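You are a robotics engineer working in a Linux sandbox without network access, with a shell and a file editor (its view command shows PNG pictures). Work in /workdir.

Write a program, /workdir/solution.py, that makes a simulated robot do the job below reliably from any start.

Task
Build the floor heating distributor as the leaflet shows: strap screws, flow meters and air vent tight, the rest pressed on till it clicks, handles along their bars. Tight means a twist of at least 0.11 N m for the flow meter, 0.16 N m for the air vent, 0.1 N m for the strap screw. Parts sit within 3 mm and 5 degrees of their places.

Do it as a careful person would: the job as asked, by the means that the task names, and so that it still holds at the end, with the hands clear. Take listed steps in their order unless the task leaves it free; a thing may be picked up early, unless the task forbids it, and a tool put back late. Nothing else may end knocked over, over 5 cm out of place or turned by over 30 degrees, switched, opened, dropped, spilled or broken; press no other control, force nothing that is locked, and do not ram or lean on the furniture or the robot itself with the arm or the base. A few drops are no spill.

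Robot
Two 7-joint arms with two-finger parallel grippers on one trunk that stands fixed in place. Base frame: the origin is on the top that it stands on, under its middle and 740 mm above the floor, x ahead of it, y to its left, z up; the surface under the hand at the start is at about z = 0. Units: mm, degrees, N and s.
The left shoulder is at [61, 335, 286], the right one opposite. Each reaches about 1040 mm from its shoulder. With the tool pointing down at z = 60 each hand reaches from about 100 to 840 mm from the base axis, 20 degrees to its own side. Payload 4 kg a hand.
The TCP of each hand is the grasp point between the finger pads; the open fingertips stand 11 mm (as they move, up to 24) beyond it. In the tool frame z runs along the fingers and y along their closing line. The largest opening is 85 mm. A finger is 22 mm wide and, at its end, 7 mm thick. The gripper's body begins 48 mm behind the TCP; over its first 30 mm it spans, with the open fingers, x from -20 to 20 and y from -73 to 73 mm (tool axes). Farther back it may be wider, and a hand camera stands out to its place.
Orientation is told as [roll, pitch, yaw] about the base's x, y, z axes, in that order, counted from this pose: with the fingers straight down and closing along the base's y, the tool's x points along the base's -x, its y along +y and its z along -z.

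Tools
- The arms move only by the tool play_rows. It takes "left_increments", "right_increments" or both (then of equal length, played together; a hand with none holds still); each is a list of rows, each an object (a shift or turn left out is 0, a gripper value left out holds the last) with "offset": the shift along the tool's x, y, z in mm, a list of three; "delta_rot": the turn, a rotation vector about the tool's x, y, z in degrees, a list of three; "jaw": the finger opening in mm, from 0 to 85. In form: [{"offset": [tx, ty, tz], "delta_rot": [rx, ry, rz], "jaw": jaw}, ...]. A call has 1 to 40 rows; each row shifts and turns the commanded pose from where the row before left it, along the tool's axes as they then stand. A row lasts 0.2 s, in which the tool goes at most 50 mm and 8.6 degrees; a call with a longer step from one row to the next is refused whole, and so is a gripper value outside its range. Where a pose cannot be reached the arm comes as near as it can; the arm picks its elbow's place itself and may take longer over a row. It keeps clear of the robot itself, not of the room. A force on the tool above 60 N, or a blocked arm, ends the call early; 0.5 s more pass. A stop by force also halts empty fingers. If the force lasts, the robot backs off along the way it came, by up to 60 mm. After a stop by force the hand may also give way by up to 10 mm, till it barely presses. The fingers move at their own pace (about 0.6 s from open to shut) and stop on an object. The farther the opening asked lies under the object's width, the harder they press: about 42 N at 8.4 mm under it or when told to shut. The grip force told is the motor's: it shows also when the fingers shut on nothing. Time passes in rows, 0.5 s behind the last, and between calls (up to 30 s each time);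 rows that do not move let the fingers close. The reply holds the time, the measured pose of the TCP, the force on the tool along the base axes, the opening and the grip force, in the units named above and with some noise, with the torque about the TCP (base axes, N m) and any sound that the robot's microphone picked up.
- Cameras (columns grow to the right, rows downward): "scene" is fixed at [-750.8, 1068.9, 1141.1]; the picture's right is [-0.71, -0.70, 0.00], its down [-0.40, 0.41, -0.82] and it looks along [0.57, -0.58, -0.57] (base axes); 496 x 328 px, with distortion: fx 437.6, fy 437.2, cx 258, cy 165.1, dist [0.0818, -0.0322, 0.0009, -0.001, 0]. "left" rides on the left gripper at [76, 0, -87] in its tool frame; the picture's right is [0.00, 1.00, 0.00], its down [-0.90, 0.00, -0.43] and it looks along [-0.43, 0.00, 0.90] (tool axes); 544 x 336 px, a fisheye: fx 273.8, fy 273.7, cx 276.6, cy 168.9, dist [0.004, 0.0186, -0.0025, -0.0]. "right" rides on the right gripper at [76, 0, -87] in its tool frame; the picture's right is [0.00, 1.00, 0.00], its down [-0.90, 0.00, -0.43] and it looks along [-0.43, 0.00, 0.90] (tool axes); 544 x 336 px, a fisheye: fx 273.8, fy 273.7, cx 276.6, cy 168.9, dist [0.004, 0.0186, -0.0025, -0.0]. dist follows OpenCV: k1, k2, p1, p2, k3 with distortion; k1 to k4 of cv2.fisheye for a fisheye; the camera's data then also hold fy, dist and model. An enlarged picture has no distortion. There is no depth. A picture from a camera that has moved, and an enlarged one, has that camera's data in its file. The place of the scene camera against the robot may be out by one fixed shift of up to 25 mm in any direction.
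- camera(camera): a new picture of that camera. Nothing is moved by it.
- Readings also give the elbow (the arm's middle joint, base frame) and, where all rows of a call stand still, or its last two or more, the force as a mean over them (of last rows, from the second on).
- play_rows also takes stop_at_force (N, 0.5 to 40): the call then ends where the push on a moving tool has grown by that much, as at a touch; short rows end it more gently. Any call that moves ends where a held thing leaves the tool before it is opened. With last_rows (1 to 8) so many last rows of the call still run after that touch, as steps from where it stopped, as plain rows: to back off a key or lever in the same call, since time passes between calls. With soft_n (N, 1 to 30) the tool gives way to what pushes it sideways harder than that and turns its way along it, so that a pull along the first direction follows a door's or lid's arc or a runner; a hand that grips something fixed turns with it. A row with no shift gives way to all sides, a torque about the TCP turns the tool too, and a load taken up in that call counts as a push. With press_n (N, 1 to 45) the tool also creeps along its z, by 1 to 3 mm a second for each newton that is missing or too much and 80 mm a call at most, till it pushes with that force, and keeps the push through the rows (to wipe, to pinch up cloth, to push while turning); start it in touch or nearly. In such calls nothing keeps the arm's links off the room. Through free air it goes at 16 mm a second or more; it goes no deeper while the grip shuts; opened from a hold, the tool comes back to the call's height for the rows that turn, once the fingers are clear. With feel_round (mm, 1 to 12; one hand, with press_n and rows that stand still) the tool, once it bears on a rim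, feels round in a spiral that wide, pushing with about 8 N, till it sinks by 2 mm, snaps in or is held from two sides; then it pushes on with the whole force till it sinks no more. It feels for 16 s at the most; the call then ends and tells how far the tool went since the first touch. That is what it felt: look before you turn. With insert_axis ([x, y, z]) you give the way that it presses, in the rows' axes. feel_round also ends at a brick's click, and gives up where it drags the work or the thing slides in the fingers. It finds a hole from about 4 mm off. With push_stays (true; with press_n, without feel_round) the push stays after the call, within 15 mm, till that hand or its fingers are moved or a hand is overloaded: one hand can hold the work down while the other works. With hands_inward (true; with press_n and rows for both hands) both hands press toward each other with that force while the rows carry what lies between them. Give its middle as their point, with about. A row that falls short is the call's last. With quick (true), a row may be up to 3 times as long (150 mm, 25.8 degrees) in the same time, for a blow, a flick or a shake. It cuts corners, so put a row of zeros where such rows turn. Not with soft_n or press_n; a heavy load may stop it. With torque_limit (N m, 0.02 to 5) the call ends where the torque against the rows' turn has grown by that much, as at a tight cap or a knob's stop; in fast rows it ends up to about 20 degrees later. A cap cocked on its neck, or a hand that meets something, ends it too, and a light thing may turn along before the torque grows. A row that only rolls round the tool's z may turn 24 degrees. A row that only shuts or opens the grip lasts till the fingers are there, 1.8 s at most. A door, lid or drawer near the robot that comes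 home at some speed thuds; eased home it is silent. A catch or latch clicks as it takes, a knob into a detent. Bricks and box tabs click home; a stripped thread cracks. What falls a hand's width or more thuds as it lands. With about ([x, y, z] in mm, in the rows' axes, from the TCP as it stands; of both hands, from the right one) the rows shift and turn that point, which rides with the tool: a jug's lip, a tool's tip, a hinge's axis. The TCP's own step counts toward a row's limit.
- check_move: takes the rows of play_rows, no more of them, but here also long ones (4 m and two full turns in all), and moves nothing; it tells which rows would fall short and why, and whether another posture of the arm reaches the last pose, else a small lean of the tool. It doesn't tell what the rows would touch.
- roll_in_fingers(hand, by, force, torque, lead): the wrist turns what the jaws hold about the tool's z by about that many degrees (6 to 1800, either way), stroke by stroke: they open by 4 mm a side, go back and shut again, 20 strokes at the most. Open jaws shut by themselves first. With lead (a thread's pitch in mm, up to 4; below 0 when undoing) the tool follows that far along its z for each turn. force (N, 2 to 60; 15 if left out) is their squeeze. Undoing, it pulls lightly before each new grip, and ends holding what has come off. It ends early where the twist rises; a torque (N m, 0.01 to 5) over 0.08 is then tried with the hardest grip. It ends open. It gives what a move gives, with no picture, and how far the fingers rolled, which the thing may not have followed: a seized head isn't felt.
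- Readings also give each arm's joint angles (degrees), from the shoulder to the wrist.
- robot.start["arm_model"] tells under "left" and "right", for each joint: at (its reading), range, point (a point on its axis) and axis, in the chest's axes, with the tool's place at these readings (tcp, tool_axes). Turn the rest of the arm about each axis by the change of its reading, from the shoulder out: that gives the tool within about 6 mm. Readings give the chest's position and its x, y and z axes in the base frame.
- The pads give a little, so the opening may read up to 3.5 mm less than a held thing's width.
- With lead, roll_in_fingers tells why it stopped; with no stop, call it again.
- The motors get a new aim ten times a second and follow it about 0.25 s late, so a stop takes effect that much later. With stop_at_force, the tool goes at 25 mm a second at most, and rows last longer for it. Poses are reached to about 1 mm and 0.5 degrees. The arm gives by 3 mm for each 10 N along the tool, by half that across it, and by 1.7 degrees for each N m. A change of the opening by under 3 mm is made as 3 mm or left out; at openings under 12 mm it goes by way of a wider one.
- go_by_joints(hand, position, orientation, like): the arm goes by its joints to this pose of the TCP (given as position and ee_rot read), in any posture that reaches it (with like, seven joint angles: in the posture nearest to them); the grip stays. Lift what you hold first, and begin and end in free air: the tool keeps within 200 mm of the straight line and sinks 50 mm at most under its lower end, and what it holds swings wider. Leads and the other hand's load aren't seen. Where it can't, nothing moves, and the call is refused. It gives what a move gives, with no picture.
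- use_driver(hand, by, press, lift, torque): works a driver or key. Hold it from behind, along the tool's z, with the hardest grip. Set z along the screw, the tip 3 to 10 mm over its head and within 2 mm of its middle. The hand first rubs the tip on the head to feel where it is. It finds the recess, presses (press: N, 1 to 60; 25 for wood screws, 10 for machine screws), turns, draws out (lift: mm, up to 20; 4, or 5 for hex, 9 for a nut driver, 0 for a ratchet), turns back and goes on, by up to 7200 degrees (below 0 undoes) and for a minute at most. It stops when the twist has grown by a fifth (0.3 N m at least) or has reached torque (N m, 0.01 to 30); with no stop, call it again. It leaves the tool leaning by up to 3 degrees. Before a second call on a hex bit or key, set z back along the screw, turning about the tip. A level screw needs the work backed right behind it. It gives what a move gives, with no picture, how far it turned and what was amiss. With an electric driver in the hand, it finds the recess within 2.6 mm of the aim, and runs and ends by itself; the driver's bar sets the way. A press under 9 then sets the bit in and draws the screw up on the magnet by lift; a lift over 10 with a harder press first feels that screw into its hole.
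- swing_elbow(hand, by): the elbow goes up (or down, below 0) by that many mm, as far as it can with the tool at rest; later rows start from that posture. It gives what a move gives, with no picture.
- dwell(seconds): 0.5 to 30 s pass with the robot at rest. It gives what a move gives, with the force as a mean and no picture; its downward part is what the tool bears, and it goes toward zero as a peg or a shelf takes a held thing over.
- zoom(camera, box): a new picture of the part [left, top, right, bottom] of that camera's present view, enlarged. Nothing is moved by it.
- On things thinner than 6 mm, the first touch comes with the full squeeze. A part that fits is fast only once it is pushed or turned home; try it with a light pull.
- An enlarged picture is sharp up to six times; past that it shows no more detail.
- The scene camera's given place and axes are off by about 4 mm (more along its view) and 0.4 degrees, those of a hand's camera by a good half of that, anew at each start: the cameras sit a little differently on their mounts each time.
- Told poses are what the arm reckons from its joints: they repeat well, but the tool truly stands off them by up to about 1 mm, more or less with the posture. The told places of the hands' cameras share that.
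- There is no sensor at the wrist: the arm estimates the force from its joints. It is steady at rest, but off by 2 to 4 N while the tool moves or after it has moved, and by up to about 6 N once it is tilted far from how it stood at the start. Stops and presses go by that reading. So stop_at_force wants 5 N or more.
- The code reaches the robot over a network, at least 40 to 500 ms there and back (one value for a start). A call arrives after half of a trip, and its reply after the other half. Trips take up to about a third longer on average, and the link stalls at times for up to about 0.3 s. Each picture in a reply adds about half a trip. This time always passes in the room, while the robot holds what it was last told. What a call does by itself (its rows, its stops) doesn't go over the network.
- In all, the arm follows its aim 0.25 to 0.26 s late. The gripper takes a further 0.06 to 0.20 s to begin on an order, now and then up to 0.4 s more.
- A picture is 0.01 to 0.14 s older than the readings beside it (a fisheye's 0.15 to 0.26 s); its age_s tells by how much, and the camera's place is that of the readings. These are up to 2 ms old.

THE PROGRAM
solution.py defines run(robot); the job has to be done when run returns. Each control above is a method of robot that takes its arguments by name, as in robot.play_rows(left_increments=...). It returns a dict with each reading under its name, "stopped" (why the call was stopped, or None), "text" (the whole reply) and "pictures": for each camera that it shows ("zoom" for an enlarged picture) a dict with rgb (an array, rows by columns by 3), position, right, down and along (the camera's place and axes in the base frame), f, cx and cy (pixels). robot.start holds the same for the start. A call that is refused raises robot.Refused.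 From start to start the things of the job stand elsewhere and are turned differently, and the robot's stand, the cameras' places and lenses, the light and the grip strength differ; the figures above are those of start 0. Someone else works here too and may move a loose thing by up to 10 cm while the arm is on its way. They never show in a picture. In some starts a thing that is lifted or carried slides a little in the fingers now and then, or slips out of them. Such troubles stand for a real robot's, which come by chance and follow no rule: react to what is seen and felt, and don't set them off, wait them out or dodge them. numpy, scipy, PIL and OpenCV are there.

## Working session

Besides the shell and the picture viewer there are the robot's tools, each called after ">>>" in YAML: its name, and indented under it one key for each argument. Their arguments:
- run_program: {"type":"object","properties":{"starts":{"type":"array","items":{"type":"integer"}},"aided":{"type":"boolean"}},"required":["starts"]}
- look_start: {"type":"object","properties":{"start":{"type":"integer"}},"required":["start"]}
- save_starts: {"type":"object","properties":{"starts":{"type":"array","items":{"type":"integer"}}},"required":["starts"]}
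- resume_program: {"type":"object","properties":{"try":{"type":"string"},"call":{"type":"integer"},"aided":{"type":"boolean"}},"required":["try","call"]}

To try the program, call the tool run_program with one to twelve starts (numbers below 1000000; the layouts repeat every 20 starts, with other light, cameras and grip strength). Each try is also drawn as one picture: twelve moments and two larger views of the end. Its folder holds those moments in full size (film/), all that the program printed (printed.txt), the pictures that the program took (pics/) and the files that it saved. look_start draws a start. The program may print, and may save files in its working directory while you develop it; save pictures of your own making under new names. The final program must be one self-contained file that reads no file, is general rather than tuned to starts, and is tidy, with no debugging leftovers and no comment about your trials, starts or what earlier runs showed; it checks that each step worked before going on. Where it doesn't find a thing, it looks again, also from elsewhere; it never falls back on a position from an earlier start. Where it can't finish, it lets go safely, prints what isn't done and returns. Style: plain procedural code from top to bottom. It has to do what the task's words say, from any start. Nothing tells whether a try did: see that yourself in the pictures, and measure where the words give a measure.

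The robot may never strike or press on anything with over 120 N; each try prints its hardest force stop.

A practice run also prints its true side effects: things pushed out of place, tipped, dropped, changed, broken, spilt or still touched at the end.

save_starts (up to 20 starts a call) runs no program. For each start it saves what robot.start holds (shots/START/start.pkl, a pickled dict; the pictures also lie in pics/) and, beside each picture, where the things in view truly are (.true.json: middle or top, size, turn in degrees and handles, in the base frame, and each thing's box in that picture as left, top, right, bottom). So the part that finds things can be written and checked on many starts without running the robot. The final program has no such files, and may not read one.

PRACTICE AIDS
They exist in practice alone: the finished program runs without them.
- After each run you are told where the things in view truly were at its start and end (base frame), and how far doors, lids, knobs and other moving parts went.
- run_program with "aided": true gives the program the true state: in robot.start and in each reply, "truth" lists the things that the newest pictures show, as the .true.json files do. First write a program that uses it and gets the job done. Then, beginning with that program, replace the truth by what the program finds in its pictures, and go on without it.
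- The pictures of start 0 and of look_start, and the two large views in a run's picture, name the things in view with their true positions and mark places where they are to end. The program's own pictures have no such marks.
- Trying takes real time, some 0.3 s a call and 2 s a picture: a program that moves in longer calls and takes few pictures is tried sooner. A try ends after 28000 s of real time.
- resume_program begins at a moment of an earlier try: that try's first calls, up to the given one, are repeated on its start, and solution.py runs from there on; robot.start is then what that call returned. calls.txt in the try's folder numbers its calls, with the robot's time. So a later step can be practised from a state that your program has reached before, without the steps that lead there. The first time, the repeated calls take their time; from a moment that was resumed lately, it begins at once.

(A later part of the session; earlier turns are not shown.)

```bash
cd /workdir && cat src/e1_look.py src/e2_find.py src/f_survey.py
```

```text
# ---------------------------------------------------------------- taking pictures

FISHEYE_F, FISHEYE_CENTRE, FISHEYE_SIZE = 273.8, np.array([276.6, 168.9]), np.array([544, 336])
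TURNS = np.array([0, 45, -45, 90, -90, 135, -135])


def snap(hand, point, size):
    """An enlarged picture about that many mm wide round a point, with a mask of what the robot leaves free."""
    x, y, z = apply(inverse(tool_of(hand) @ CAMERA), point)
    centre = FISHEYE_CENTRE + FISHEYE_F * np.arctan2(np.hypot(x, y), z) * unit(np.array([x, y]))
    half = min(FISHEYE_F * np.arctan(size / 2 / np.linalg.norm([x, y, z])), 160)
    centre = np.clip(centre, half, FISHEYE_SIZE - half)
    picture = call('zoom', camera=hand, box=np.r_[centre - half, centre + half].tolist())['pictures']['zoom']
    told = frame(picture['position'], picture['along'], picture['down'])
    view = {'hand': hand, 'told': told, 'pose': told @ STATE['mount'][hand], 'f': picture['f'],
            'centre': np.array([picture['cx'], picture['cy']]), 'rgb': np.asarray(picture['rgb'])}
    view['free'] = free_mask(view)
    view['grippers'] = [(round(opening_of(each)), tool_of(each)) for each in HANDS]
    view['openings'] = [opening_of(each) for each in HANDS]; view['truth'] = STATE['reading'].get('truth')  #dev
    return view


def between_fingers(view):
    """The view for a thing that is held: the grippers hide only what is behind them."""
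    screens = [([{**p, 'planes': p['planes'] - [0, 0, 0, 0.8]} for p in finger_shape(opening) + PALM[:3]], tool)
               for opening, tool in view['grippers']]
    return {**view, 'free': np.pad(np.ones(np.subtract(view['free'].shape, 8), np.uint8), 4), 'screens': screens}


def free_mask(view):
    """1 where neither the arms nor the grippers hide the scene."""
    mask = np.zeros(view['rgb'].shape[:2], np.uint8)
    to_camera = inverse(view['pose'])
    for hand in HANDS:
        tool = tool_of(hand)
        pieces = [apply(tool, p['corners']) for p in finger_shape(round(opening_of(hand))) + PALM]
        balls = skeleton(hand, joints_of(hand))[:20]
        pieces += [ball[:3] + ball[3] * unit(np.array(list(itertools.product((-1, 0, 1), repeat=3)))) for ball in balls]
        for corners in pieces + [p['corners'] for p in ROBOT_FEET]:
            if apply(to_camera, corners)[:, 2].min() > 5:
                cv2.fillConvexPoly(mask, cv2.convexHull(project(view, corners).round().astype(np.int32)), 1)
    mask[[0, -1]] = mask[:, [0, -1]] = 1
    return 1 - cv2.dilate(mask, np.ones((7, 7), np.uint8))


def sight_lines(hand, joints, targets):
    """The share of the targets that this arm's camera sees past the arms and the leaflet."""
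    eye = (arm_pose(hand, joints)[0] @ CAMERA)[:3, 3]
    columns = [np.linspace([60, y, 0, 50], [60, y, 290, 50], 7) for y in (-330, 330)]
    balls = np.concatenate([skeleton(hand, joints)[:20], skeleton(OTHER[hand], joints_of(OTHER[hand]))] + columns)
    rays = targets - eye
    share = np.clip((balls[:, :3] - eye) @ rays.T / (rays ** 2).sum(1), 0, 1)
    seen = (np.linalg.norm(eye + share[..., None] * rays - balls[:, None, :3], axis=2) > balls[:, 3:]).all(0)
    for leaflet in things_of('leaflet'):
        local = inverse(leaflet['pose'])
        seen &= ~hidden(SHAPES['leaflet'], apply(local, targets), apply(local, eye))
    return seen.mean()


def things_of(*kinds):
    return [thing for thing in STATE['things'] if thing['kind'] in kinds]


def viewpoint(point, distance, yaw, tilt):
    """The tool's pose that has the point in the picture above the fingers, seen from a tilt off the vertical."""
    sight = shift(*point) @ turn(Z, yaw) @ turn(Y, tilt) @ turn(Z, -90) @ turn(X, 180) @ shift(z=-distance)
    return sight @ inverse(CAMERA @ turn(X, 10))


def look_at(hand, point, size, distance=500, tilts=(0, 20, -20), turns=TURNS):
    """Goes to where the camera best sees the ground round a point, and takes a picture."""
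    heights, points = airspace() + 2, load_skin(hand)
    targets = point + size / 2.6 * np.array(list(itertools.product((-1, 0, 1), (-1, 0, 1), [0])))
    outward, choices = heading(point - [60, SIDE[hand] * 330, 0]), []
    for tilt, aside in itertools.product(tilts, turns):
        goal = viewpoint(point, distance, outward + aside, tilt)
        joints = next((q for q in itertools.islice(postures(hand, goal), 2)
                       if free_posture(hand, q, heights, points)), None)
        if joints is not None:
            choices.append((sight_lines(hand, joints, targets) - 0.002 * len(choices), goal, joints))
            if choices[-1][0] > 0.9:
                break
    for _, goal, joints in sorted(choices, key=lambda choice: -choice[0])[:3]:
        try:
            travel(hand, goal, joints)
        except Trouble:
            continue
        rest(hand, 1)
        return snap(hand, point, size)
    return None


# ---------------------------------------------------------------- finding things in pictures

COLOURS = ('red', 'brass', 'blue', 'steel', 'white', 'black', 'dull', 'ground', 'plate', 'wood', 'straight', 'slanted')


def above(values, level, width):
    return np.clip(0.5 + (values - level) / width, 0, 1)


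def wood_colour(planes, free):
    """The colour of the table's wood all over a picture, carried across whatever else is in it."""
    small, free = planes[::8, ::8], free[::8, ::8] > 0
    warm = free & (np.abs(small[..., 1:] - [0.17, 0.29]) < [0.14, 0.11]).all(2)
    overall = np.median(small[warm], axis=0) if warm.sum() > 300 else [np.median(small[..., 0]), 0.19, 0.29]
    wood = overall = np.float32(overall) + np.zeros_like(small)
    for _ in range(3):
        weight = (free * np.exp(-(((small - wood) / np.float32([0.6, 0.05, 0.06])) ** 2).sum(2)))[..., None]
        wood = cv2.GaussianBlur(weight * small + 0.02 * overall, (0, 0), 6)
        wood /= cv2.GaussianBlur(weight + 0.02, (0, 0), 6)[..., None]
    return cv2.resize(wood, planes.shape[1::-1])


def colour_maps(view):
    """At half size, from 0 to 255: how well each pixel agrees with each colour, and how edges run on the table."""
    if 'maps' not in view:
        planes = colour_planes(view['rgb'])
        light, reddish, yellowish = cv2.split(planes - wood_colour(planes, view['free']))
        red, brass = above(reddish, 0.22, 0.15), above(yellowish, 0.13, 0.12)
        blue = above(-yellowish, 0.35, 0.1) * above(-reddish, 0.12, 0.08)
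        pale = above(-reddish, 0.06, 0.06) * above(-yellowish, 0.08, 0.08) * (1 - blue)
        ground = 1 - np.maximum.reduce([red, brass, blue, pale])
        gx, gy = gradients(view)
        edges = ((gx - 1j * gy) ** 2).sum(2) / ((gx * gx + gy * gy).sum(2) + 0.025 ** 2)
        edges *= np.exp(2j * np.radians(heading(view['pose'][:3, 0])))
        maps = [red, brass, blue, pale, pale * above(light, 0, 0.4), pale * above(-light, 0.1, 0.4),
                pale * above(-light, -0.12, 0.25), ground, ground * above(-yellowish, 0.09, 0.08),
                ground * above(yellowish, -0.09, 0.08), 0.5 + edges.real / 2, 0.5 + edges.imag / 2]
        view['maps'] = np.dstack([cv2.pyrDown(np.uint8(255 * image)) for image in maps])
    return view['maps']


def colour_weights(shape, which, seen):
    """For an image of piece numbers: how much each pixel counts toward each colour; small patches count more."""
    colours = np.array([p['colour'] for p in shape] + ['any'])[which]
    masks = {colour: (colours == colour) & seen for colour in set(colours[seen]) - {'any'}}
    total = sum(np.sqrt(mask.sum()) for mask in masks.values())
    weights = {colour: 0.7 * mask / np.sqrt(mask.sum()) / total for colour, mask in masks.items()}
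    rim = (cv2.dilate(np.uint8(which >= 0), np.ones((5, 5), np.uint8)) > 0) & (which < 0) & seen
    return {COLOURS.index(colour): w for colour, w in {**weights, 'ground': 0.3 * rim / max(rim.sum(), 1)}.items()}


def colour_score(view, kind, pose):
    """How well a picture's colours agree with a thing at this pose, and the share of it that is in view."""
    pixels = project(view, apply(pose, corners_of(SHAPES[kind])))
    pitch = max(np.sqrt(cv2.contourArea(cv2.convexHull(np.float32(pixels))) / 350), 1)
    grid = np.dstack(np.meshgrid(*[np.arange(low - 3 * pitch, high + 3 * pitch, pitch)
                                   for low, high in zip(pixels.min(0), pixels.max(0))]))
    camera = inverse(pose) @ view['pose']
    rays = np.c_[(grid.reshape(-1, 2) - view['centre']) / view['f'], np.ones(grid.size // 2)] @ camera[:3, :3].T
    which = cast(SHAPES[kind], camera[:3, 3], rays)[1].reshape(grid.shape[:2])
    seen, values = sample(view['free'], grid) > 0, sample(colour_maps(view), grid / 2) / 255
    score = sum((weight * values[..., colour]).sum() for colour, weight in colour_weights(SHAPES[kind], which, seen).items())
    return score, (seen & (which >= 0)).sum() / max((which >= 0).sum(), 1)


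@functools.cache
def pattern(kind, number, cell):
    """A resting thing seen from above: its level, and its pixels' weights for the colours and the edge directions."""
    shape, pose = SHAPES[kind], rested(kind, RESTS[kind][number][0])
    half = int(np.linalg.norm(apply(pose, corners_of(shape))[:, :2], axis=1).max() / cell) + 4
    grid = cell * np.dstack(np.meshgrid(*[np.arange(-half, half + 1.0)] * 2)).reshape(-1, 2)
    starts = apply(inverse(pose), np.c_[grid, np.full(len(grid), 300)])
    depth, which = cast(shape, starts, np.tile(-pose[2, :3], (len(grid), 1)))
    weights = colour_weights(shape, which.reshape(2 * half + 1, -1), np.ones((2 * half + 1,) * 2, bool))
    points, way = outline(shape, apply(inverse(pose), [0, 0, 3000]), cell / 2)
    points, way = apply(pose, points), way @ pose[:3, :3].T
    edges = np.zeros((2 * half + 1,) * 2, complex)
    np.add.at(edges, tuple((points[:, 1::-1] / cell + half).round().astype(int).T),
              -(way[:, 0] + 1j * way[:, 1]) ** 2 / len(points))
    return np.median(300 - depth[which >= 0]), weights, edges


def mosaic(views, level, cell):
    """The views' maps laid side by side on a level (rows along y), and the place of the first cell."""
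    spans = [on_plane(view, [[0, 0], [543, 0], [0, 543], [543, 543]], level)[:, :2] for view in views]
    spans = [np.clip([span.min(0), span.max(0)], [-130, -850], [800, 850]) // cell for span in spans]
    first, last = np.min(spans, axis=(0, 1)), np.max(spans, axis=(0, 1))
    total = np.full((*np.int32(last - first)[::-1] + 1, len(COLOURS)), 1e-9, np.float32)
    total[..., :-2], total[..., -2:], weights = 1e-9 * 100, 1e-9 * 128, total[..., :1].copy()
    for view, (low, high) in zip(views, spans):
        x, y = np.meshgrid(*[cell * np.arange(a, b + 1) for a, b in zip(low, high)])
        pixels = np.float32(project(view, np.dstack([x, y, np.full(x.shape, level)])))
        weight = cv2.remap(view['free'], pixels, None, cv2.INTER_NEAREST) * np.exp(-((pixels - 272) ** 2).sum(2) / 1e4)
        blur = int(np.linalg.norm(pixels[0, 0] - pixels[0, min(1, len(x[0]) - 1)]) / 2 + 0.5) | 1
        window = tuple(slice(int(a), int(b) + 1) for a, b in zip(low - first, high - first))[::-1]
        total[window] += weight[..., None] * cv2.remap(cv2.blur(colour_maps(view), (min(blur, 9),) * 2), pixels / 2, None, 1)
        weights[window] += weight[..., None]
    total /= 255 * weights
    total[..., -2:] = 2 * total[..., -2:] - 1
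    return total, first * cell


def on_table(spot, margin=0):
    """Whether a spot is on the top round the plate."""
    return all((np.abs(spot[:2] - apply(plate['pose'], [0, 0, 0])[:2]) < np.array([392, 604]) - margin).all()
               for plate in things_of('plate'))


def ground_at(spot):
    """The level of the table, or of the plate, at a spot."""
    return 12 * any((np.abs(apply(inverse(plate['pose']), [*spot[:2], 0])[:2]) < [95, 170]).all()
                    for plate in things_of('plate'))


def rough_matches(views, kinds, usual_only):
    """Places and turns on the table at which the kinds' patterns match the views."""
    cell = float(np.interp(min(LENGTHS[kind] for kind in kinds), [20, 60, 200], [1.5, 2.5, 4]).round(1))
    cases = [(kind, number) for kind in kinds for number in range(1 if usual_only else len(RESTS[kind]))]
    matches = []
    for level in {round(pattern(*case, cell)[0] / 16) * 16 for case in cases}:
        maps, corner = mosaic(views, level, cell)
        size = [cv2.getOptimalDFTSize(n + int(max(LENGTHS[kind] for kind in kinds) / cell) + 12) for n in maps.shape[:2]]
        spectrum = functools.cache(lambda colour: scipy.fft.rfft2(maps[..., colour], size))
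        for kind, number in cases:
            height, weights, edges = pattern(kind, number, cell)
            if round(height / 16) * 16 != level:
                continue
            turned, period = RESTS[kind][number]
            share = 0.75 if kind in ('cradle', 'block') else 0.3
            best, best_yaw = np.zeros((2, *maps.shape[:2]), np.float32)
            for yaw in np.arange(0, max(period, 1), np.clip(400 * cell / LENGTHS[kind], 5, 20)):
                spin = cv2.getRotationMatrix2D((len(edges) // 2,) * 2, 180 - yaw, 1)
                spun = 1.6 * share * edges * np.exp(2j * np.radians(yaw))
                kernels = {**{colour: (1 - share) * w for colour, w in weights.items()}, -2: spun.real, -1: spun.imag}
                score = scipy.fft.irfft2(sum(spectrum(colour) * scipy.fft.rfft2(cv2.warpAffine(np.float32(k), spin, k.shape), size)
                                             for colour, k in kernels.items()), size)
                score = score[len(edges) // 2:, len(edges) // 2:][:len(best), :best.shape[1]]
                best_yaw[score > best] = yaw
                best = np.maximum(best, score)
            peaks = np.argwhere((best == cv2.dilate(best, np.ones((7, 7), np.uint8))) & (best > 0.45))
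            peaks = [(peak, corner + cell * peak[::-1]) for peak in sorted(peaks, key=lambda p: -best[tuple(p)])[:300]]
            matches += [{'kind': kind, 'rest': number, 'score': best[tuple(peak)],
                         'pose': rested(kind, turn(Z, best_yaw[tuple(peak)]) @ turned, *spot, ground_at(spot))}
                        for peak, spot in peaks if on_table(spot)][:12]
    return sorted(matches, key=lambda match: -match['score'])


def footprint(thing):
    return cv2.convexHull(np.float32(apply(thing['pose'], corners_of(SHAPES[thing['kind']]))[:, :2]))


def clash(a, b):
    """Whether two things would take up much the same place."""
    if np.linalg.norm(middle_of(a) - middle_of(b)) > (LENGTHS[a['kind']] + LENGTHS[b['kind']]) / 2:
        return False
    prints = footprint(a), footprint(b)
    return cv2.intersectConvexConvex(*prints)[0] > 0.45 * min(map(cv2.contourArea, prints))


def best_views(views, thing, count):
    """The views that show most of a thing, nearest to their middle."""
    corners = apply(thing['pose'], corners_of(SHAPES[thing['kind']]))
    merits = [(sample(view['free'], project(view, corners)) > 0).mean()
              - np.linalg.norm(project(view, middle_of(thing)) - 272) / 1500 for view in views]
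    return [views[k] for k in np.argsort(merits)[::-1][:count] if merits[k] > max(merits) - 0.3]


def likeness(views, kind, pose, edges):
    """From 0 to 1: how surely the views show this thing at this pose, given the score of its edges."""
    colours, shares = np.transpose([colour_score(view, kind, pose) for view in views])
    return edges ** 0.35 * (colours @ shares) / (shares.sum() + 1e-9) * min(1, shares.max() + 0.3)


def settled(part):
    """The nearest pose in which a part lies flat."""
    turned, middle = shift(*-part['pose'][:3, 3]) @ part['pose'], middle_of(part)
    up = turned[:3, :3] @ resting_up(part['kind'], turned[2, :3])
    return rested(part['kind'], tipped(up, Z) @ turned, *middle[:2], ground_at(middle))


def lying(views, kind, pose):
    """The best fit near a pose: flat on the ground or on a cradle, unless a propped pose fits clearly better."""
    shape, flat = SHAPES[kind], settled({'kind': kind, 'pose': pose})
    best = max((fit(views, shape, shift(z=rise) @ flat, (0, 1, 5), (5, 3, 2, 1)) for rise in (0, 5.8)[:1 + ('bar' in kind)]),
               key=lambda fitted: fitted[1])
    propped = max((fit(views, shape, guess, range(6), (6, 4, 2.5, 1.5, 1)) for guess in (pose, best[0])),
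                  key=lambda fitted: fitted[1])
    log('  flat %.2f propped %.2f' % (best[1], propped[1]), (apply(propped[0] - best[0], MIDDLES[kind])).round(1), round(angle_between(propped[0][2, :3], best[0][2, :3]), 1))  #dev
    return propped if propped[1] > best[1] + 0.08 else best


def refined(match, views):
    """A rough match fitted to the edges in the views that show it best."""
    kind, big = match['kind'], LENGTHS[match['kind']] > 100
    views = best_views(views, match, 4 if 'bar' in kind else 2)
    pose, edges = fit(views[:2], SHAPES[kind], match['pose'], range(6) if 'bar' in kind else (0, 1, 5),
                      (8, 5, 3, 1.5) if big else (4, 2.5, 1.5), count=300 if big else 150)
    if 'bar' in kind and edges > 0.3:
        pose, edges = lying(views[:2], kind, pose)
    return {'kind': kind, 'pose': pose, 'score': likeness(views, kind, pose, edges) * 0.93 ** bool(match['rest'])}


def without(view, things):
    """The view with these things masked out, but for the plate's flat and what is of wood."""
    free = view['free'].copy()
    for thing in things:
        for p in SHAPES[thing['kind']]:
            corners = apply(thing['pose'], p['corners'])
            if p['colour'] not in ('plate', 'wood') and apply(inverse(view['pose']), corners)[:, 2].min() > 5:
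                hull = cv2.convexHull(project(view, corners).round().astype(np.int32))
                cv2.fillConvexPoly(free, hull, 0)
                cv2.polylines(free, [hull], True, 0, 12 if thing['kind'] == 'leaflet' else 3)
    colour_maps(view)
    return {**view, 'free': free}


def behind(view, things):
    """The view for fitting a thing that these others may hide in part."""
    return {**view, 'screens': [(SHAPES[t['kind']], t['pose']) for t in things
                                if np.abs(project(view, middle_of(t)) - 272).max() < 900]}


def identify(views, wanted, known=(), usual_only=False, least=0.45):
    """Up to the wanted number of each kind of thing that the views show besides the known ones."""
    views, found = [without(view, known) for view in views], []
    matches = rough_matches(views, list(wanted), usual_only)
    for _ in range(sum(wanted.values()) + 8):
        sure = [thing['kind'] for thing in found if thing['score'] > 0.68]
        first = next((m for m in matches if sure.count(m['kind']) < wanted[m['kind']]), None)
        if first is None:
            break
        rivals = [m for m in matches if m['score'] > first['score'] - 0.2 and clash(m, first)]
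        tries = rivals[:4] + [{**m, 'pose': shift(*middle_of(m)) @ turn(Z, 180) @ shift(*-middle_of(m)) @ m['pose']}
                              for m in rivals[:2] if RESTS[m['kind']][m['rest']][1] == 360]
        best = max((refined(m, views) for m in tries), key=lambda thing: thing['score'])
        matches = [m for m in matches if not any(m is r for r in rivals) and not (best['score'] > 0.55 and clash(m, best))]
        found.append(best)
    kept = []
    for thing in sorted(found, key=lambda t: -t['score']):
        if (thing['score'] > least and not any(clash(thing, other) for other in kept)
                and sum(other['kind'] == thing['kind'] for other in kept) < wanted[thing['kind']]):
            kept.append(thing)
    return kept


def calibrate(hand, views, plate):
    """Finds how a camera sits on its mount, and the plate, so that the plate's edges agree in all its views."""
    for reach in (5, 3, 2, 1.2, 0.8):
        for view in views:
            view['pose'] = view['told'] @ STATE['mount'][hand]
        found = [edge_search(view, SHAPES['plate'], plate['pose'], reach, 900) for view in views]
        slides = [twisted(plate['pose'], 0.1 * np.eye(6)[k]) for k in (0, 1, 5)]
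        slopes = [10 * edge_slopes(view, f, slides + [twisted(view['pose'], -0.1 * step) for step in np.eye(6)])
                  for view, f in zip(views, found)]
        change = solve_edges(found, slopes, reach, np.r_[0.1, 0.1, 0.1, 1, 1, 1, 20, 20, 20])
        plate['pose'] = plate['pose'] @ shift(*change[:2]) @ turn(Z, change[2])
        STATE['mount'][hand] = STATE['mount'][hand] @ twisted(np.eye(4), change[3:])
    return edge_score(found)


def find_leaflet(views, plate):
    """The leaflet stands somewhere behind the plate and faces it."""
    views = sorted(views, key=lambda view: np.linalg.norm(view['pose'][:2, 3] - apply(plate, [150, 0, 0])[:2]))[:3]
    fits = [fit(views, SHAPES['leaflet'], plate @ shift(x, y), (0, 1), (16, 8, 3), spread=(20, 10))
            for x in (175, 200, 225) for y in range(-60, 61, 12)]
    return {'kind': 'leaflet', 'pose': max(fits, key=lambda fitted: fitted[1])[0]}


# ---------------------------------------------------------------- getting to know the table

def nearer_hand(point):
    return 'left' if point[1] > 0 else 'right'


def use(hand):
    """Gets the other arm out of the way."""
    park(OTHER[hand])
    return hand


def find_plate():
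    views = []
    for (x, y), hand in itertools.product(((330, 110), (250, 330), (450, 330)), HANDS):
        views += filter(None, [look_at(use(hand), np.array([x, SIDE[hand] * y, 10]), 620)])
        found = identify(views, {'plate': 1}, least=0.33) if hand == HANDS[-1] else []
        for plate in found:
            plate['pose'] = plate['pose'] @ turn(Z, 180 * (plate['pose'][0, 0] < 0))
            return plate
    raise Trouble('the plate was not found')


def calibrate_at(hand, plate):
    """Looks at the brackets from many sides, to learn how the camera sits."""
    views = []
    for side, distance, tilt, aside in ((1, 230, 0, 0), (1, 230, 25, 80), (-1, 260, -20, 60), (0, 450, 0, 120),
                                        (1, 230, 0, 160), (0, 450, 15, -60), (-1, 260, 20, -45), (1, 230, -25, -100)):
        point = apply(plate['pose'], [0, 92 * side * SIDE[hand], 55])
        views += filter(None, [look_at(hand, point, 0.85 * distance, distance, (tilt, 0, 20, -20),
                                       aside + np.array([0, 20, -20, 40, -40]))])
    keep_views('cal_' + hand, views)  #dev
    score = calibrate(hand, views, plate)
    log('cal', hand, len(views), STATE['mount'][hand][:3, 3].round(2), rotvec(STATE['mount'][hand]).round(2), round(score, 2), plate['pose'][:3, 3].round(1))  #dev
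    if len(views) < 4 or score < 0.3:
        STATE['mount'][hand] = np.eye(4)


def tour(hand, staggered=False):
    """Close and wide views of a hand's half of the table."""
    close, wide, back = [], [], 95 * staggered
    for row, y in enumerate(np.array([95, 285, 475, 665]) - back):
        for x in (np.array([60, 250, 440, 630]) + back)[::(-1) ** row]:
            point = np.array([x, SIDE[hand] * y, 10.0])
            if on_table(point, -70) and (view := look_at(hand, point, 270, turns=TURNS + 70 * staggered)):
                close.append(view)
                if 150 < x < 540 and y < 500:
                    wide.append(snap(hand, point, 600))
    return close, wide


def survey():
    """Finds the plate, the parts, and all else that stands on the table."""
    plate = find_plate()
    STATE['things'].append(plate)
    close, wide = [], []
    for hand in HANDS[::-1]:
        calibrate_at(use(hand), plate)
        for views, more in zip((close, wide), tour(hand)):
            views += more
    keep_views('small', close); keep_views('wide', wide)  #dev
    STATE['things'] = [plate, find_leaflet(wide, plate['pose'])]
    for views, kinds, usual_only, least in (
            (wide, ('flow bar', 'return bar', 'driver'), False, 0.45), (wide, ('cradle', 'cradle'), True, 0.72),
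            (close, ('strap',), True, 0.45),
            (close, ('flow meter', 'actuator', 'air vent', 'thermometer', 'red handle', 'blue handle', 'lock ring',
                     'block'), True, 0.42),
            (close, ('screw', 'cap'), True, 0.38)):
        wanted = {kind: COUNTS.get(kind, kinds.count(kind)) for kind in kinds}
        STATE['things'] += identify(views, wanted, STATE['things'], usual_only, least)
    log('survey', *[f"{t['kind']}{middle_of(t).round().astype(int).tolist()}{t.get('score', 0):.2f}".replace(' ', '') for t in STATE['things']])  #dev
    return plate


def look_round(kind, point, others, least=0.5):
    """Looks for a thing of a kind near a point, from two sides."""
    views = []
    for hand, turns in ((nearer_hand(point), TURNS), (nearer_hand(point), TURNS + 100), (nearer_hand(-point), TURNS)):
        if len(views) < 2:
            views += filter(None, [look_at(use(hand), point, 260 + LENGTHS[kind], 450, turns=turns)])
    return views and identify(views, {kind: 1}, others, least=least)


def search(kind, near=None):
    """Finds one more part of a kind: round where it was last, else anywhere on the table."""
    found = [] if near is None else look_round(kind, near, standing())
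    for staggered, hand in itertools.product((True, False), HANDS if near is None or near[1] > 0 else HANDS[::-1]):
        if not found:
            close, wide = tour(use(hand), staggered)
            found = identify(wide if LENGTHS[kind] > 200 else close, {kind: 1}, standing(), least=0.42)
    if not found:
        raise Trouble(f'no {kind} was found')
    log('found', kind, middle_of(found[0]).round(), found[0]['pose'][2, :3].round(1), round(found[0]['score'], 2))  #dev
    STATE['things'] += found


def forget(part):
    """Drops a part from what is known, but for where to look for it first."""
    STATE['things'] = [thing for thing in STATE['things'] if thing is not part]
    STATE['last seen'][part['kind']] = middle_of(part) * [1, 1, 0]


def measure(part, views):
    """Fits a loose part to close views, lying flat unless they show otherwise; says how surely it is there."""
    kind, shape = part['kind'], SHAPES[part['kind']]
    keep_case('m', views, part)  #dev
    views = [behind(view, standing(but=part)) for view in views]
    pose, edges = fit(views, shape, part['pose'], (0, 1, 5), (5, 3, 2, 1))
    if len(views) > 1:
        pose, edges = lying(views, kind, pose)
    part['pose'] = pose
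    sure = likeness(views[-1:], kind, pose, edges)
    log('  measure', kind, middle_of(part).round(1), round(sure, 2), round(edges, 2), off_truth(part)); draw('m_' + kind, views[-1], [part])  #dev
    return sure
```

```bash
cd /workdir && cat src/g_plan.py src/h_handle.py
```

```text
# ---------------------------------------------------------------- planning how to take a part to its seat

def bar_pinches(top):
    return [((x, 0, 0), Y, 34, 15, 'fit') for x in (-10, -45)] + [((0, 0, top / 2 - 19.6), Z, top + 39.2, 11, 'any')]


# Where a part can be pinched: the point between the pads, the closing line (None: any line across the axis), the
# width there, how far the fingertips go past the point, and the use: to fit the part, or with the pads' edge alone.
HANDLE_PINCHES = [((0, 0, 7), Y, 18, 5, 'fit'), ((-26, 0, 14), Y, 6, 5, 'edge'), ((0, 0, 7), Z, 14, 5, 'any')]
PINCHES = {
    'flow bar': bar_pinches(26.5), 'return bar': bar_pinches(25),
    'strap': [((0, y, 13.4), X, 18, 2, 'fit') for y in (-27, 27)] + [((0, 0, 12.8), Z, 4, 6, 'any')],
    'screw': [((0, 0, 17.5), None, 10.5, 3, 'fit'), ((0, 0, -2.5), None, 5, 2, 'edge'), ((0, 0, 10), Z, 20, 4, 'any')],
    'flow meter': [((0, 0, 45), None, 15, 15, 'fit'), ((0, 0, 8), None, 25, 10, 'any'), ((0, 0, 30), Z, 61, 8, 'any')],
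    'lock ring': [((0, 0, 7.5), None, 29, 5.5, 'fit'), ((0, 0, 7.5), Z, 15, 8, 'any')],
    'actuator': [((0, 0, 35), None, 40, 7, 'fit'), ((0, 0, 12), None, 40, 12, 'any'), ((0, 0, 26), Z, 52, 8, 'any')],
    'thermometer': [((0, 0, 19), None, 40, 7, 'fit'), ((0, 0, 13), Z, 26.5, 8, 'any')],
    'air vent': [((0, 0, 35), None, 32, 8, 'fit'), ((0, 0, 11), None, 32, 12, 'any'), ((0, 0, 26), Z, 53, 8, 'any')],
    'cap': [((0, 0, 8), None, 13, 6, 'fit'), ((0, 0, 11), None, 13, 3, 'fit'), ((0, 0, -6), None, 13, 5, 'edge')],
    'red handle': HANDLE_PINCHES, 'blue handle': HANDLE_PINCHES,
}
PITCHES = (0, 15, -15, 30, -30, 42, -42, 52, -52)
PAD = 11.0


def descent(hand, way):
    """A posture at the last of these poses from which the arm can come back along them to the first; or None."""
    if not 255 < np.linalg.norm(wrist_reach(hand, way[0])) < 715:
        return None
    poses = [pose for high, low in zip(way[::-1], way[-2::-1]) for pose in between(high, low)]
    for joints in itertools.islice(postures(hand, way[-1]), 3):
        track = rehearse(hand, joints, poses)
        if track and all(arms_clear(hand, q, parked_balls(OTHER[hand]), 28) for q in (joints, track[-1])):
            return joints
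    return None


def awkwardness(hand, tool):
    """Grows as the arm has to fold up or stretch out, and as the wrist has to twist."""
    reach = wrist_reach(hand, tool)
    twist = abs(wrap(heading(tool[:3, 0]) - heading(reach)))
    return (max(0, 300 - np.linalg.norm(reach)) / 30 + max(0, np.linalg.norm(reach) - 560) / 60
            + twist / 400 + max(0, twist - 130) / 20)


def pinch_poses(part):
    """Each way to pinch a part where it lies, and by how much the tool may be raised from there."""
    pose, axis = part['pose'], part['pose'][:3, 2]
    down = -axis if axis[2] > 0.94 else -Z
    for number, (point, line, width, depth, purpose) in enumerate(PINCHES[part['kind']]):
        if line is None and abs(axis[2]) > 0.9:
            lines = [unit(np.cross(axis, turn(Z, yaw)[:3, 0])) for yaw in range(0, 360, 15)]
        else:
            lines = [s * (unit(np.cross(axis, Z)) if line is None else pose[:3, :3] @ line) for s in (1, -1)]
        for closing, pitch in itertools.product(lines, [0] if purpose == 'edge' else PITCHES):
            if line is Z and abs(closing[2]) < 0.25 and LENGTHS[part['kind']] < 100:
                closing = unit(closing * [1, 1, 0])
            if abs(closing[2]) < 0.6:
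                tool = frame(apply(pose, point) + (PAD - depth) * Z, down - closing * (down @ closing), closing)
                tool = tool @ turn(Y, pitch) @ shift(z=PAD - fingertip(width))
                spare = max((PAD - min(depth - 1.5, 2.5)) / np.abs(tool[2, :3]).max() - (PAD - depth), 2)
                yield {'tool': tool, 'width': width, 'spare': spare, 'cost': abs(pitch) / 12 + number / 10,
                       'direct': purpose == 'fit' and angle_between(tool[:3, 2], -axis) < 3}


def rough_pinches(part):
    """Ways to take a small part anyhow, which will do to get it out of a corner."""
    corners, middle = apply(part['pose'], corners_of(SHAPES[part['kind']])), middle_of(part)
    for yaw, offset in itertools.product(range(0, 360, 15), (0, 5, -5, 9, -9) if LENGTHS[part['kind']] < 55 else ()):
        tool = shift(*middle[:2], corners[:, 2].min() + 1) @ turn(Z, yaw) @ DOWN
        across = apply(inverse(tool), corners)[:, 1]
        width = float(np.ptp(across).round())
        yield {'tool': tool @ shift(offset, (across.min() + across.max()) / 2, -fingertip(width)), 'width': width,
               'spare': middle[2] - corners[:, 2].min() - 3, 'cost': 8 + abs(offset) / 4, 'direct': False, 'rough': True}


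def pinch_options(part, others):
    """The pinches for which the gripper has room; tight ones cost more."""
    own, heights, poses = height_map([part]), height_map(others), [*pinch_poses(part), *rough_pinches(part)]
    for margin, slack, cost in ((6, 9, 0), (3, 5, 1.5), (1, 2.5, 4)):
        around = widened(heights, margin)
        both, cramped = np.maximum(around, own), []
        for pinch in poses:
            opening = min(round(pinch['width'] + 2 * slack), 85)
            lack = 0.8 - min(gap(both, apply(pinch['tool'], gripper_skin(opening))),
                             gap(around, apply(pinch['tool'], gripper_skin(round(pinch['width'])))))
            if lack < pinch['spare']:
                yield {**pinch, 'tool': shift(z=max(lack, 0)) @ pinch['tool'], 'opening': opening,
                       'cost': pinch['cost'] + cost + max(lack, 0) / 5}
            if lack > min(pinch['spare'], 2):
                cramped.append(pinch)
        poses = cramped


def place_of(seat):
    return seat['host']['part']['pose'] @ seat['local']


def plan_seating(hand, part, seat):
    """The turn about the seat's axis at which this hand can best set the part on it; or None."""
    if angle_between(part['grasp'][:3, 2], -Z) > 15:
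        return None
    if 'maps' not in seat:
        heights = height_map([thing for thing in standing() if thing.get('seat') or thing['kind'] not in COUNTS])
        seat['maps'] = [widened(heights, margin) for margin in (6, 0)]
    tools = {spin: place_of(seat) @ turn(Z, spin) @ inverse(part['grasp']) for spin in range(0, 360, SPINS[part['kind']])}
    for heights, spin in itertools.product(seat['maps'], sorted(tools, key=lambda s: awkwardness(hand, tools[s]))):
        if (gap(heights, apply(tools[spin], gripper_skin(round(part['width'] + 8)))) > -2.5
                and descent(hand, [tools[spin], shift(z=80) @ tools[spin]]) is not None):
            return spin
    return None


def grippers_clear(giver_opening, taker_opening, relative):
    """Whether the taker can come to this pose in the giver's frame, and the giver back off, without touching."""
    for pose in [relative @ shift(z=-back) for back in (0, 15, 30, 60)] + [shift(z=back) @ relative for back in (20, 50)]:
        points = apply(pose, gripper_skin(round(taker_opening)))
        for p in finger_shape(round(giver_opening)) + PALM:
            if ((points @ p['planes'][:, :3].T + p['planes'][:, 3]).max(1) < 1.0).any():
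                return False
    return True


def meeting(giver, relative):
    """Where the giver's tool goes for a handover, and the postures of both arms; or None."""
    apart = SIDE[giver] * (relative[:3, 2] - Z)
    up = -(relative[:3, 2] + Z) + 0.05 * X
    local = frame(apply(relative, [0, 0, 20]) / 2, up - unit(apart) * (up @ unit(apart)), apart)
    for spot, yaw in itertools.product(((340, 0, 240), (390, 0, 280)), (0, 25, -25)):
        tool = shift(*spot) @ turn(Z, yaw) @ inverse(local)
        far = tool @ relative @ shift(z=-130)
        first = next((q for q in itertools.islice(postures(giver, tool), 3)
                      if rehearse(giver, q, between(tool, tool @ shift(z=-130)))), None)
        second = next((q for q in itertools.islice(postures(OTHER[giver], far), 3)
                       if rehearse(OTHER[giver], q, between(far, tool @ relative))), None)
        if first is not None and second is not None and arms_clear(OTHER[giver], second, skeleton(giver, first), 30):
            return tool, first, second
    return None


def plan_handover(giver, part, seat):
    """How the other hand can take the part along its axis so as to fit it; or None."""
    if angle_between(part['grasp'][:3, 2], -Z) < 70:
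        return None
    for (point, line, width, depth, purpose), sign in itertools.product(PINCHES[part['kind']], (1, -1)):
        closing = sign * (np.cross(Z, part['grasp'][1, :3] + 1e-3) if line is None else line)
        hold = frame(point + (fingertip(width) - depth) * Z, -Z, closing)
        if (purpose == 'fit'
                and all(grippers_clear(part['width'] + more, width + more, part['grasp'] @ hold) for more in (0, 12))
                and plan_seating(OTHER[giver], {**part, 'grasp': inverse(hold), 'width': width}, seat) is not None
                and (place := meeting(giver, part['grasp'] @ hold))):
            return {'hold': hold, 'width': width, 'meeting': place}
    return None


def plan_pick(part, seat, others):
    """The best hand and pinch for a part: one that leads to its seat if there is any; or None."""
    options = [{**option, 'hand': hand} for option in pinch_options(part, others) for hand in HANDS]
    for option in options:
        option['cost'] += awkwardness(option['hand'], option['tool']) + sum(
            2 + 5 * (miss(tool, option['tool']) < 12) for hand, tool in part.get('tried', []) if hand == option['hand'])
    best, heights = None, airspace()
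    for option in sorted(options, key=lambda o: o['cost']):
        if best and (seat is None or option['cost'] > best['cost'] + 4):
            break
        hand, held = option['hand'], {**part, 'grasp': inverse(option['tool']) @ part['pose'], 'width': option['width']}
        leads_on = option['direct'] or angle_between(held['grasp'][:3, 2], -Z) >= 70 and not option.get('rough')
        ways = (way_out(heights, option['tool'], gripper_skin(option['opening']), spare) for spare in (0, 40))
        if (leads_on or not best) and all(descent(hand, way) is not None for way in ways):
            if seat and leads_on and (plan_seating(hand, held, seat) is not None if option['direct'] else plan_handover(hand, held, seat)):
                return {**option, 'leads on': True}
            best = best or {**option, 'leads on': False}
    return best


def plan_spot(hand, part):
    """A pose of the tool that lays the held part on a free spot, where both hands can reach it if that can be."""
    hanging = DOWN @ part['grasp']
    hanging, up = shift(*-hanging[:3, 3]) @ hanging, hanging[:3, :3] @ resting_up(part['kind'], part['up'])
    heights, plate = widened(height_map(standing()), 22), things_of('plate')[0]['pose'][:2, 3]
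    spots = np.array([spot for spot in itertools.product(range(120, 680, 20), range(-760, 760, 20)) if on_table(spot, 60)])
    reaches = np.linalg.norm(spots[:, None] - [[60, 335], [60, -335]], axis=2)
    costs = (np.linalg.norm(spots - tool_of(hand)[:2, 3], axis=1) + 8 * np.maximum(290 - reaches, 0).sum(1)
             + 3 * np.maximum(reaches - 600, 0).sum(1) + 8 * np.maximum(60 - (np.abs(spots - plate) - [95, 170]).max(1), 0))
    costs += 300 * (widened(heights, 60)[tuple((spots - MAP_CORNER).T)] > 60)
    points = gripper_skin(round(min(part['width'] + 10, 85)))
    for most in (54, 30, 0):
        turns = [rested(part['kind'], turn(Z, yaw) @ tipped(up, Z, most) @ hanging) for yaw in range(0, 360, 30)]
        if apply(turns[0] @ inverse(part['grasp']), points)[:, 2].min() < -3 and most:
            continue
        for spot in spots[np.argsort(costs)]:
            poses = [shift(*spot) @ pose for pose in turns]
            poses = [pose for pose in poses if gap(heights, apply(pose, SKINS[part['kind']][::3]) * [1, 1, 0]) == 0]
            for tool in sorted((pose @ inverse(part['grasp']) for pose in poses), key=lambda t: awkwardness(hand, t)):
                lack = 0.5 - gap(heights, apply(tool, points))
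                if lack < 12 and descent(hand, [tool, shift(z=110) @ tool]) is not None:
                    return shift(z=max(lack, 0)) @ tool
    raise Trouble(f'there is no free spot for the {part["kind"]}')


# ---------------------------------------------------------------- picking up, handing over and putting down

def holder(part):
    return next((hand for hand in HANDS if STATE['held'][hand] is part), None)


def held_pose(hand):
    """Brings the pose of what a hand holds up to date."""
    part = STATE['held'][hand]
    part['pose'] = tool_of(hand) @ part['grasp']
    return part['pose']


def frame_size(part):
    return min(LENGTHS[part['kind']] * 1.15 + 50, 380)


def come_over(hand, low):
    """Travels to a pose straight above a low one, in a posture that can go down to it."""
    way = way_out(airspace(), low, load_skin(hand))
    posture = descent(hand, way)
    if posture is None:
        raise Trouble(f'the {hand} hand cannot reach there')
    travel(hand, way[-1], posture)
    for pose in way[-2:0:-1]:
        move(hand, pose, 10)


def feel_way(hand, goal, force=6, gentle=14):
    """Goes straight to a pose, slowly at the end, and stops at a touch; returns how far it stayed off."""
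    way = STATE['aim'][hand][:3, 3] - goal[:3, 3]
    poses, near = [goal], STATE['aim'][hand]
    if np.linalg.norm(way) > gentle:
        near = shift(*unit(way) * gentle) @ goal
        poses = between(STATE['aim'][hand], near, 5) + between(near, goal, 2.01) + poses
    else:
        poses = between(near, goal, 2.01) + poses
    play(hand, poses, stop_at_force=force)
    return (tool_of(hand)[:3, 3] - goal[:3, 3]) @ unit(way)


def grips(hand, width):
    return max(width - 4.5, 1.5) < opening_of(hand) < width + 3.5


def take(hand, part, width, rough=False):
    """Shuts the fingers on a part that lies between them."""
    set_jaws(hand, 0)
    width = min(opening_of(hand), width) if rough else width
    log('  grip', hand, opening_of(hand), 'of', width, quiet=True)  #dev
    if not grips(hand, width):
        opened = opening_of(hand)
        set_jaws(hand, max(opened, width) + 12)
        raise Trouble(f'the fingers shut to {opened:.0f} mm on the {part["kind"]}')
    grasp = inverse(tool_of(hand)) @ part['pose']
    STATE['held'] = {other: part if other == hand else None for other in HANDS}
    part.update(grasp=grasp, width=width, rough=rough, troubles=0)


def let_go(hand, more=10):
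    part = STATE['held'][hand]
    held_pose(hand)
    set_jaws(hand, part['width'] + more)
    STATE['held'][hand] = None


def pick(part, seat):
    """Looks closely at a loose part and picks it up."""
    plan = plan_pick(part, seat, standing(but=part))
    hand = use(plan['hand'] if plan else nearer_hand(middle_of(part)))
    set_jaws(hand, 85)
    first = look_at(hand, middle_of(part), frame_size(part), 170 + 0.6 * frame_size(part), (0, 15, -15, 30))
    if first and measure(part, [first]) < 0.38:
        forget(part)
        raise Trouble(f'the {part["kind"]} is not where it was')
    plan = plan_pick(part, seat, standing(but=part))
    if plan is None:
        raise Trouble(f'there is no room to take the {part["kind"]}')
    hand = use(plan['hand'])
    log('pick', part['kind'], hand, middle_of(part).round(), 'cost %.1f' % plan['cost'], 'tilt %.0f' % angle_between(plan['tool'][:3, 2], -Z), plan['leads on'])  #dev
    set_jaws(hand, plan['opening'])
    part.setdefault('tried', []).append((hand, plan['tool']))
    come_over(hand, plan['tool'])
    above = max(12 - gap(widened(height_map([part]), 30), apply(plan['tool'], load_skin(hand))), 20)
    if tool_of(hand)[2, 3] > plan['tool'][2, 3] + above + 25 and feel_way(hand, shift(z=above) @ plan['tool'], 8, 0) > 5:
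        raise Trouble(f'something is in the way to the {part["kind"]}')
    rest(hand, 1)
    views = [view for view in (first, snap(hand, middle_of(part), frame_size(part))) if view]
    if measure(part, views) < 0.3:
        raise Trouble(f'the {part["kind"]} has moved')
    options = [option for option in pinch_options(part, standing(but=part)) if abs(option['width'] - plan['width']) < 3]
    pinch = min(options, key=lambda option: miss(option['tool'], plan['tool']) + option['cost'] / 10, default=None)
    if pinch is None or miss(pinch['tool'], plan['tool']) > 10:
        part['tried'].pop()
        raise Trouble(f'the {part["kind"]} lies otherwise than thought')
    move(hand, shift(z=tool_of(hand)[2, 3] - pinch['tool'][2, 3]) @ pinch['tool'], jaw=pinch['opening'], within=1)
    if (left := feel_way(hand, pinch['tool'], 8)) > 2:
        raise Trouble(f'the fingers met something {left:.0f} mm over the {part["kind"]}')
    part['up'] = part['pose'][2, :3].copy()
    take(hand, part, pinch['width'], pinch.get('rough'))
    part['grasp'] = centred(inverse(pinch['tool']) @ part['pose'], part['grasp'])
    part['tried'].pop()
    move(hand, shift(z=12) @ pinch['tool'], 4)
    back_out(hand, airspace())
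    if plan['leads on']:
        check_hold(hand)


def centred(planned, found):
    """The fingers bring a part to their middle and in line; along the pads it stays as it was found."""
    return shift(*(found - planned)[:3, 3] * [1, 0, 1]) @ planned


def see_hold(hand, camera):
    """A picture of what a hand holds, taken by either hand's camera."""
    part = STATE['held'][hand]
    held_pose(hand)
    return between_fingers(snap(camera, middle_of(part), frame_size(part)))


def check_hold(hand):
    """Makes sure that a hand still holds its part, and measures how; returns whether the part has slid."""
    part = STATE['held'][hand]
    if not grips(hand, part['width']):
        raise Trouble(f'the {part["kind"]} is not held as it was')
    rest(hand, 1)
    view, shape, tool = see_hold(hand, hand), SHAPES[part['kind']], tool_of(hand)
    keep_case('h', [view], part, hand=hand)  #dev
    seen, edges = fit([view], shape, part['pose'], (0, 1, 2, 4), (4, 2, 1), tool, spread=(2, 3))
    motion = [seen @ inverse(part['pose'])]
    moved = np.abs(edge_slopes(view, edge_search(view, shape, part['pose'], 1, 100), motion)).max(initial=0)
    log('  hold', part['kind'], 'moved %.1f edges %.2f' % (moved, edges), 'w', opening_of(hand), change_of(part, seen, tool), off_truth(part)); draw('h_' + part['kind'], view, [part])  #dev
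    if moved > 2 or edges < 0.25:
        remeasure_hold(hand, view)
        return True
    part['grasp'] = inverse(tool) @ fit([view], shape, part['pose'], (0, 1, 2), (2, 1), spread=(1.5, 3))[0]
    return False


def measure_hold(hand, views):
    """Finds how a part lies between the pads from views by both cameras; only a screw's head can be held askew."""
    part, tool = STATE['held'][hand], tool_of(hand)
    keep_case('s', views, part, hand=hand)  #dev
    free = range(5) if part['kind'] == 'screw' and part['width'] > 8 else (0, 1, 2, 4)
    pinch = shift(z=fingertip(part['width']) - 7)
    guesses = [tool @ twisted(pinch, [x, 0, z, 0, tilt, 0]) @ part['grasp']
               for x, z, tilt in ((0, 0, 0), (6, 0, 0), (-6, 0, 0), (0, 0, 12), (0, 0, -12), (0, 6, 0), (0, -6, 0))]
    fits = [fit(views, SHAPES[part['kind']], guess, free, (5, 3, 2, 1), tool, spread=(3, 6)) for guess in guesses]
    pose, edges = max(fits, key=lambda fitted: fitted[1] + 0.04 * (fitted is fits[0]))
    log('  both', part['kind'], change_of(part, pose, tool), round(edges, 2), round(fits[0][1], 2), len(views), off_truth({**part, 'pose': pose})); [draw('s_' + part['kind'], v, [{**part, 'pose': pose}]) for v in views]  #dev
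    if edges > 0.25:
        part.update(pose=pose, grasp=inverse(tool) @ pose)


def remeasure_hold(hand, view):
    """Brings the other hand's camera as a second eye."""
    part = STATE['held'][hand]
    side = look_at(OTHER[hand], middle_of(part), frame_size(part) + 20, 280, (55, -55, 40, -40), TURNS[:5])
    measure_hold(hand, [view] + ([between_fingers(side)] if side else []))
    park(OTHER[hand])


def hand_over(giver, plan):
    """Passes a part to the other hand, which takes it along its axis."""
    taker, part, hold = OTHER[giver], STATE['held'][giver], plan['hold']
    tool, giver_posture, taker_posture = plan['meeting']
    park(taker)
    travel(giver, tool, giver_posture)
    set_jaws(taker, plan['width'] + 12)
    travel(taker, held_pose(giver) @ hold @ shift(z=-130), taker_posture)
    move(taker, part['pose'] @ hold @ shift(z=-42))
    rest(taker, 1)
    measure_hold(giver, [see_hold(giver, camera) for camera in HANDS])
    if not grips(giver, part['width']) or not grippers_clear(part['width'], plan['width'], part['grasp'] @ hold):
        raise Trouble(f'the {part["kind"]} has slid too far to be handed over')
    move(taker, part['pose'] @ hold @ shift(z=-42), within=1)
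    if feel_way(taker, part['pose'] @ hold, 7, 8) > 2:
        raise Trouble(f'the {taker} hand met something at the handover')
    giver_width = part['width']
    take(taker, part, plan['width'])
    part.update(grasp=centred(inverse(hold), part['grasp']), up=Z)
    set_jaws(giver, giver_width + 12)
    move(giver, STATE['aim'][giver] @ shift(z=-50), 25, jaw=giver_width + 12)
    set_jaws(giver, 85)
    measure_hold(taker, [see_hold(taker, camera) for camera in HANDS])
    move(giver, STATE['aim'][giver] @ shift(z=-80), 25)
    park(giver)


def put_aside(hand):
    """Lays what a hand holds on a free spot."""
    tool = plan_spot(use(hand), STATE['held'][hand])
    log('aside', STATE['held'][hand]['kind'], tool[:3, 3].round())  #dev
    come_over(hand, tool)
    feel_way(hand, shift(z=-0.5) @ tool, 5)
    part = STATE['held'][hand]
    let_go(hand)
    part['pose'] = settled(part)
    back_out(hand, airspace())


def recover():
    """After a trouble: notes what has been lost, and gets the hands up and apart."""
    for hand in HANDS:
        part = STATE['held'][hand]
        if part and opening_of(hand) < max(0.3 * part['width'], 1.5):
            held_pose(hand)
            STATE['held'][hand] = None
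            forget(part)
        elif part:
            part['width'] = part['width'] if grips(hand, part['width']) else opening_of(hand)
            part['troubles'] += 1
    if ball_gap(*(skeleton(hand, joints_of(hand)) for hand in HANDS)) < 30:
        for hand in HANDS:
            if not STATE['held'][hand]:
                move(hand, STATE['aim'][hand] @ shift(z=-130), 25)
    for hand in HANDS:
        back_out(hand, airspace())
```

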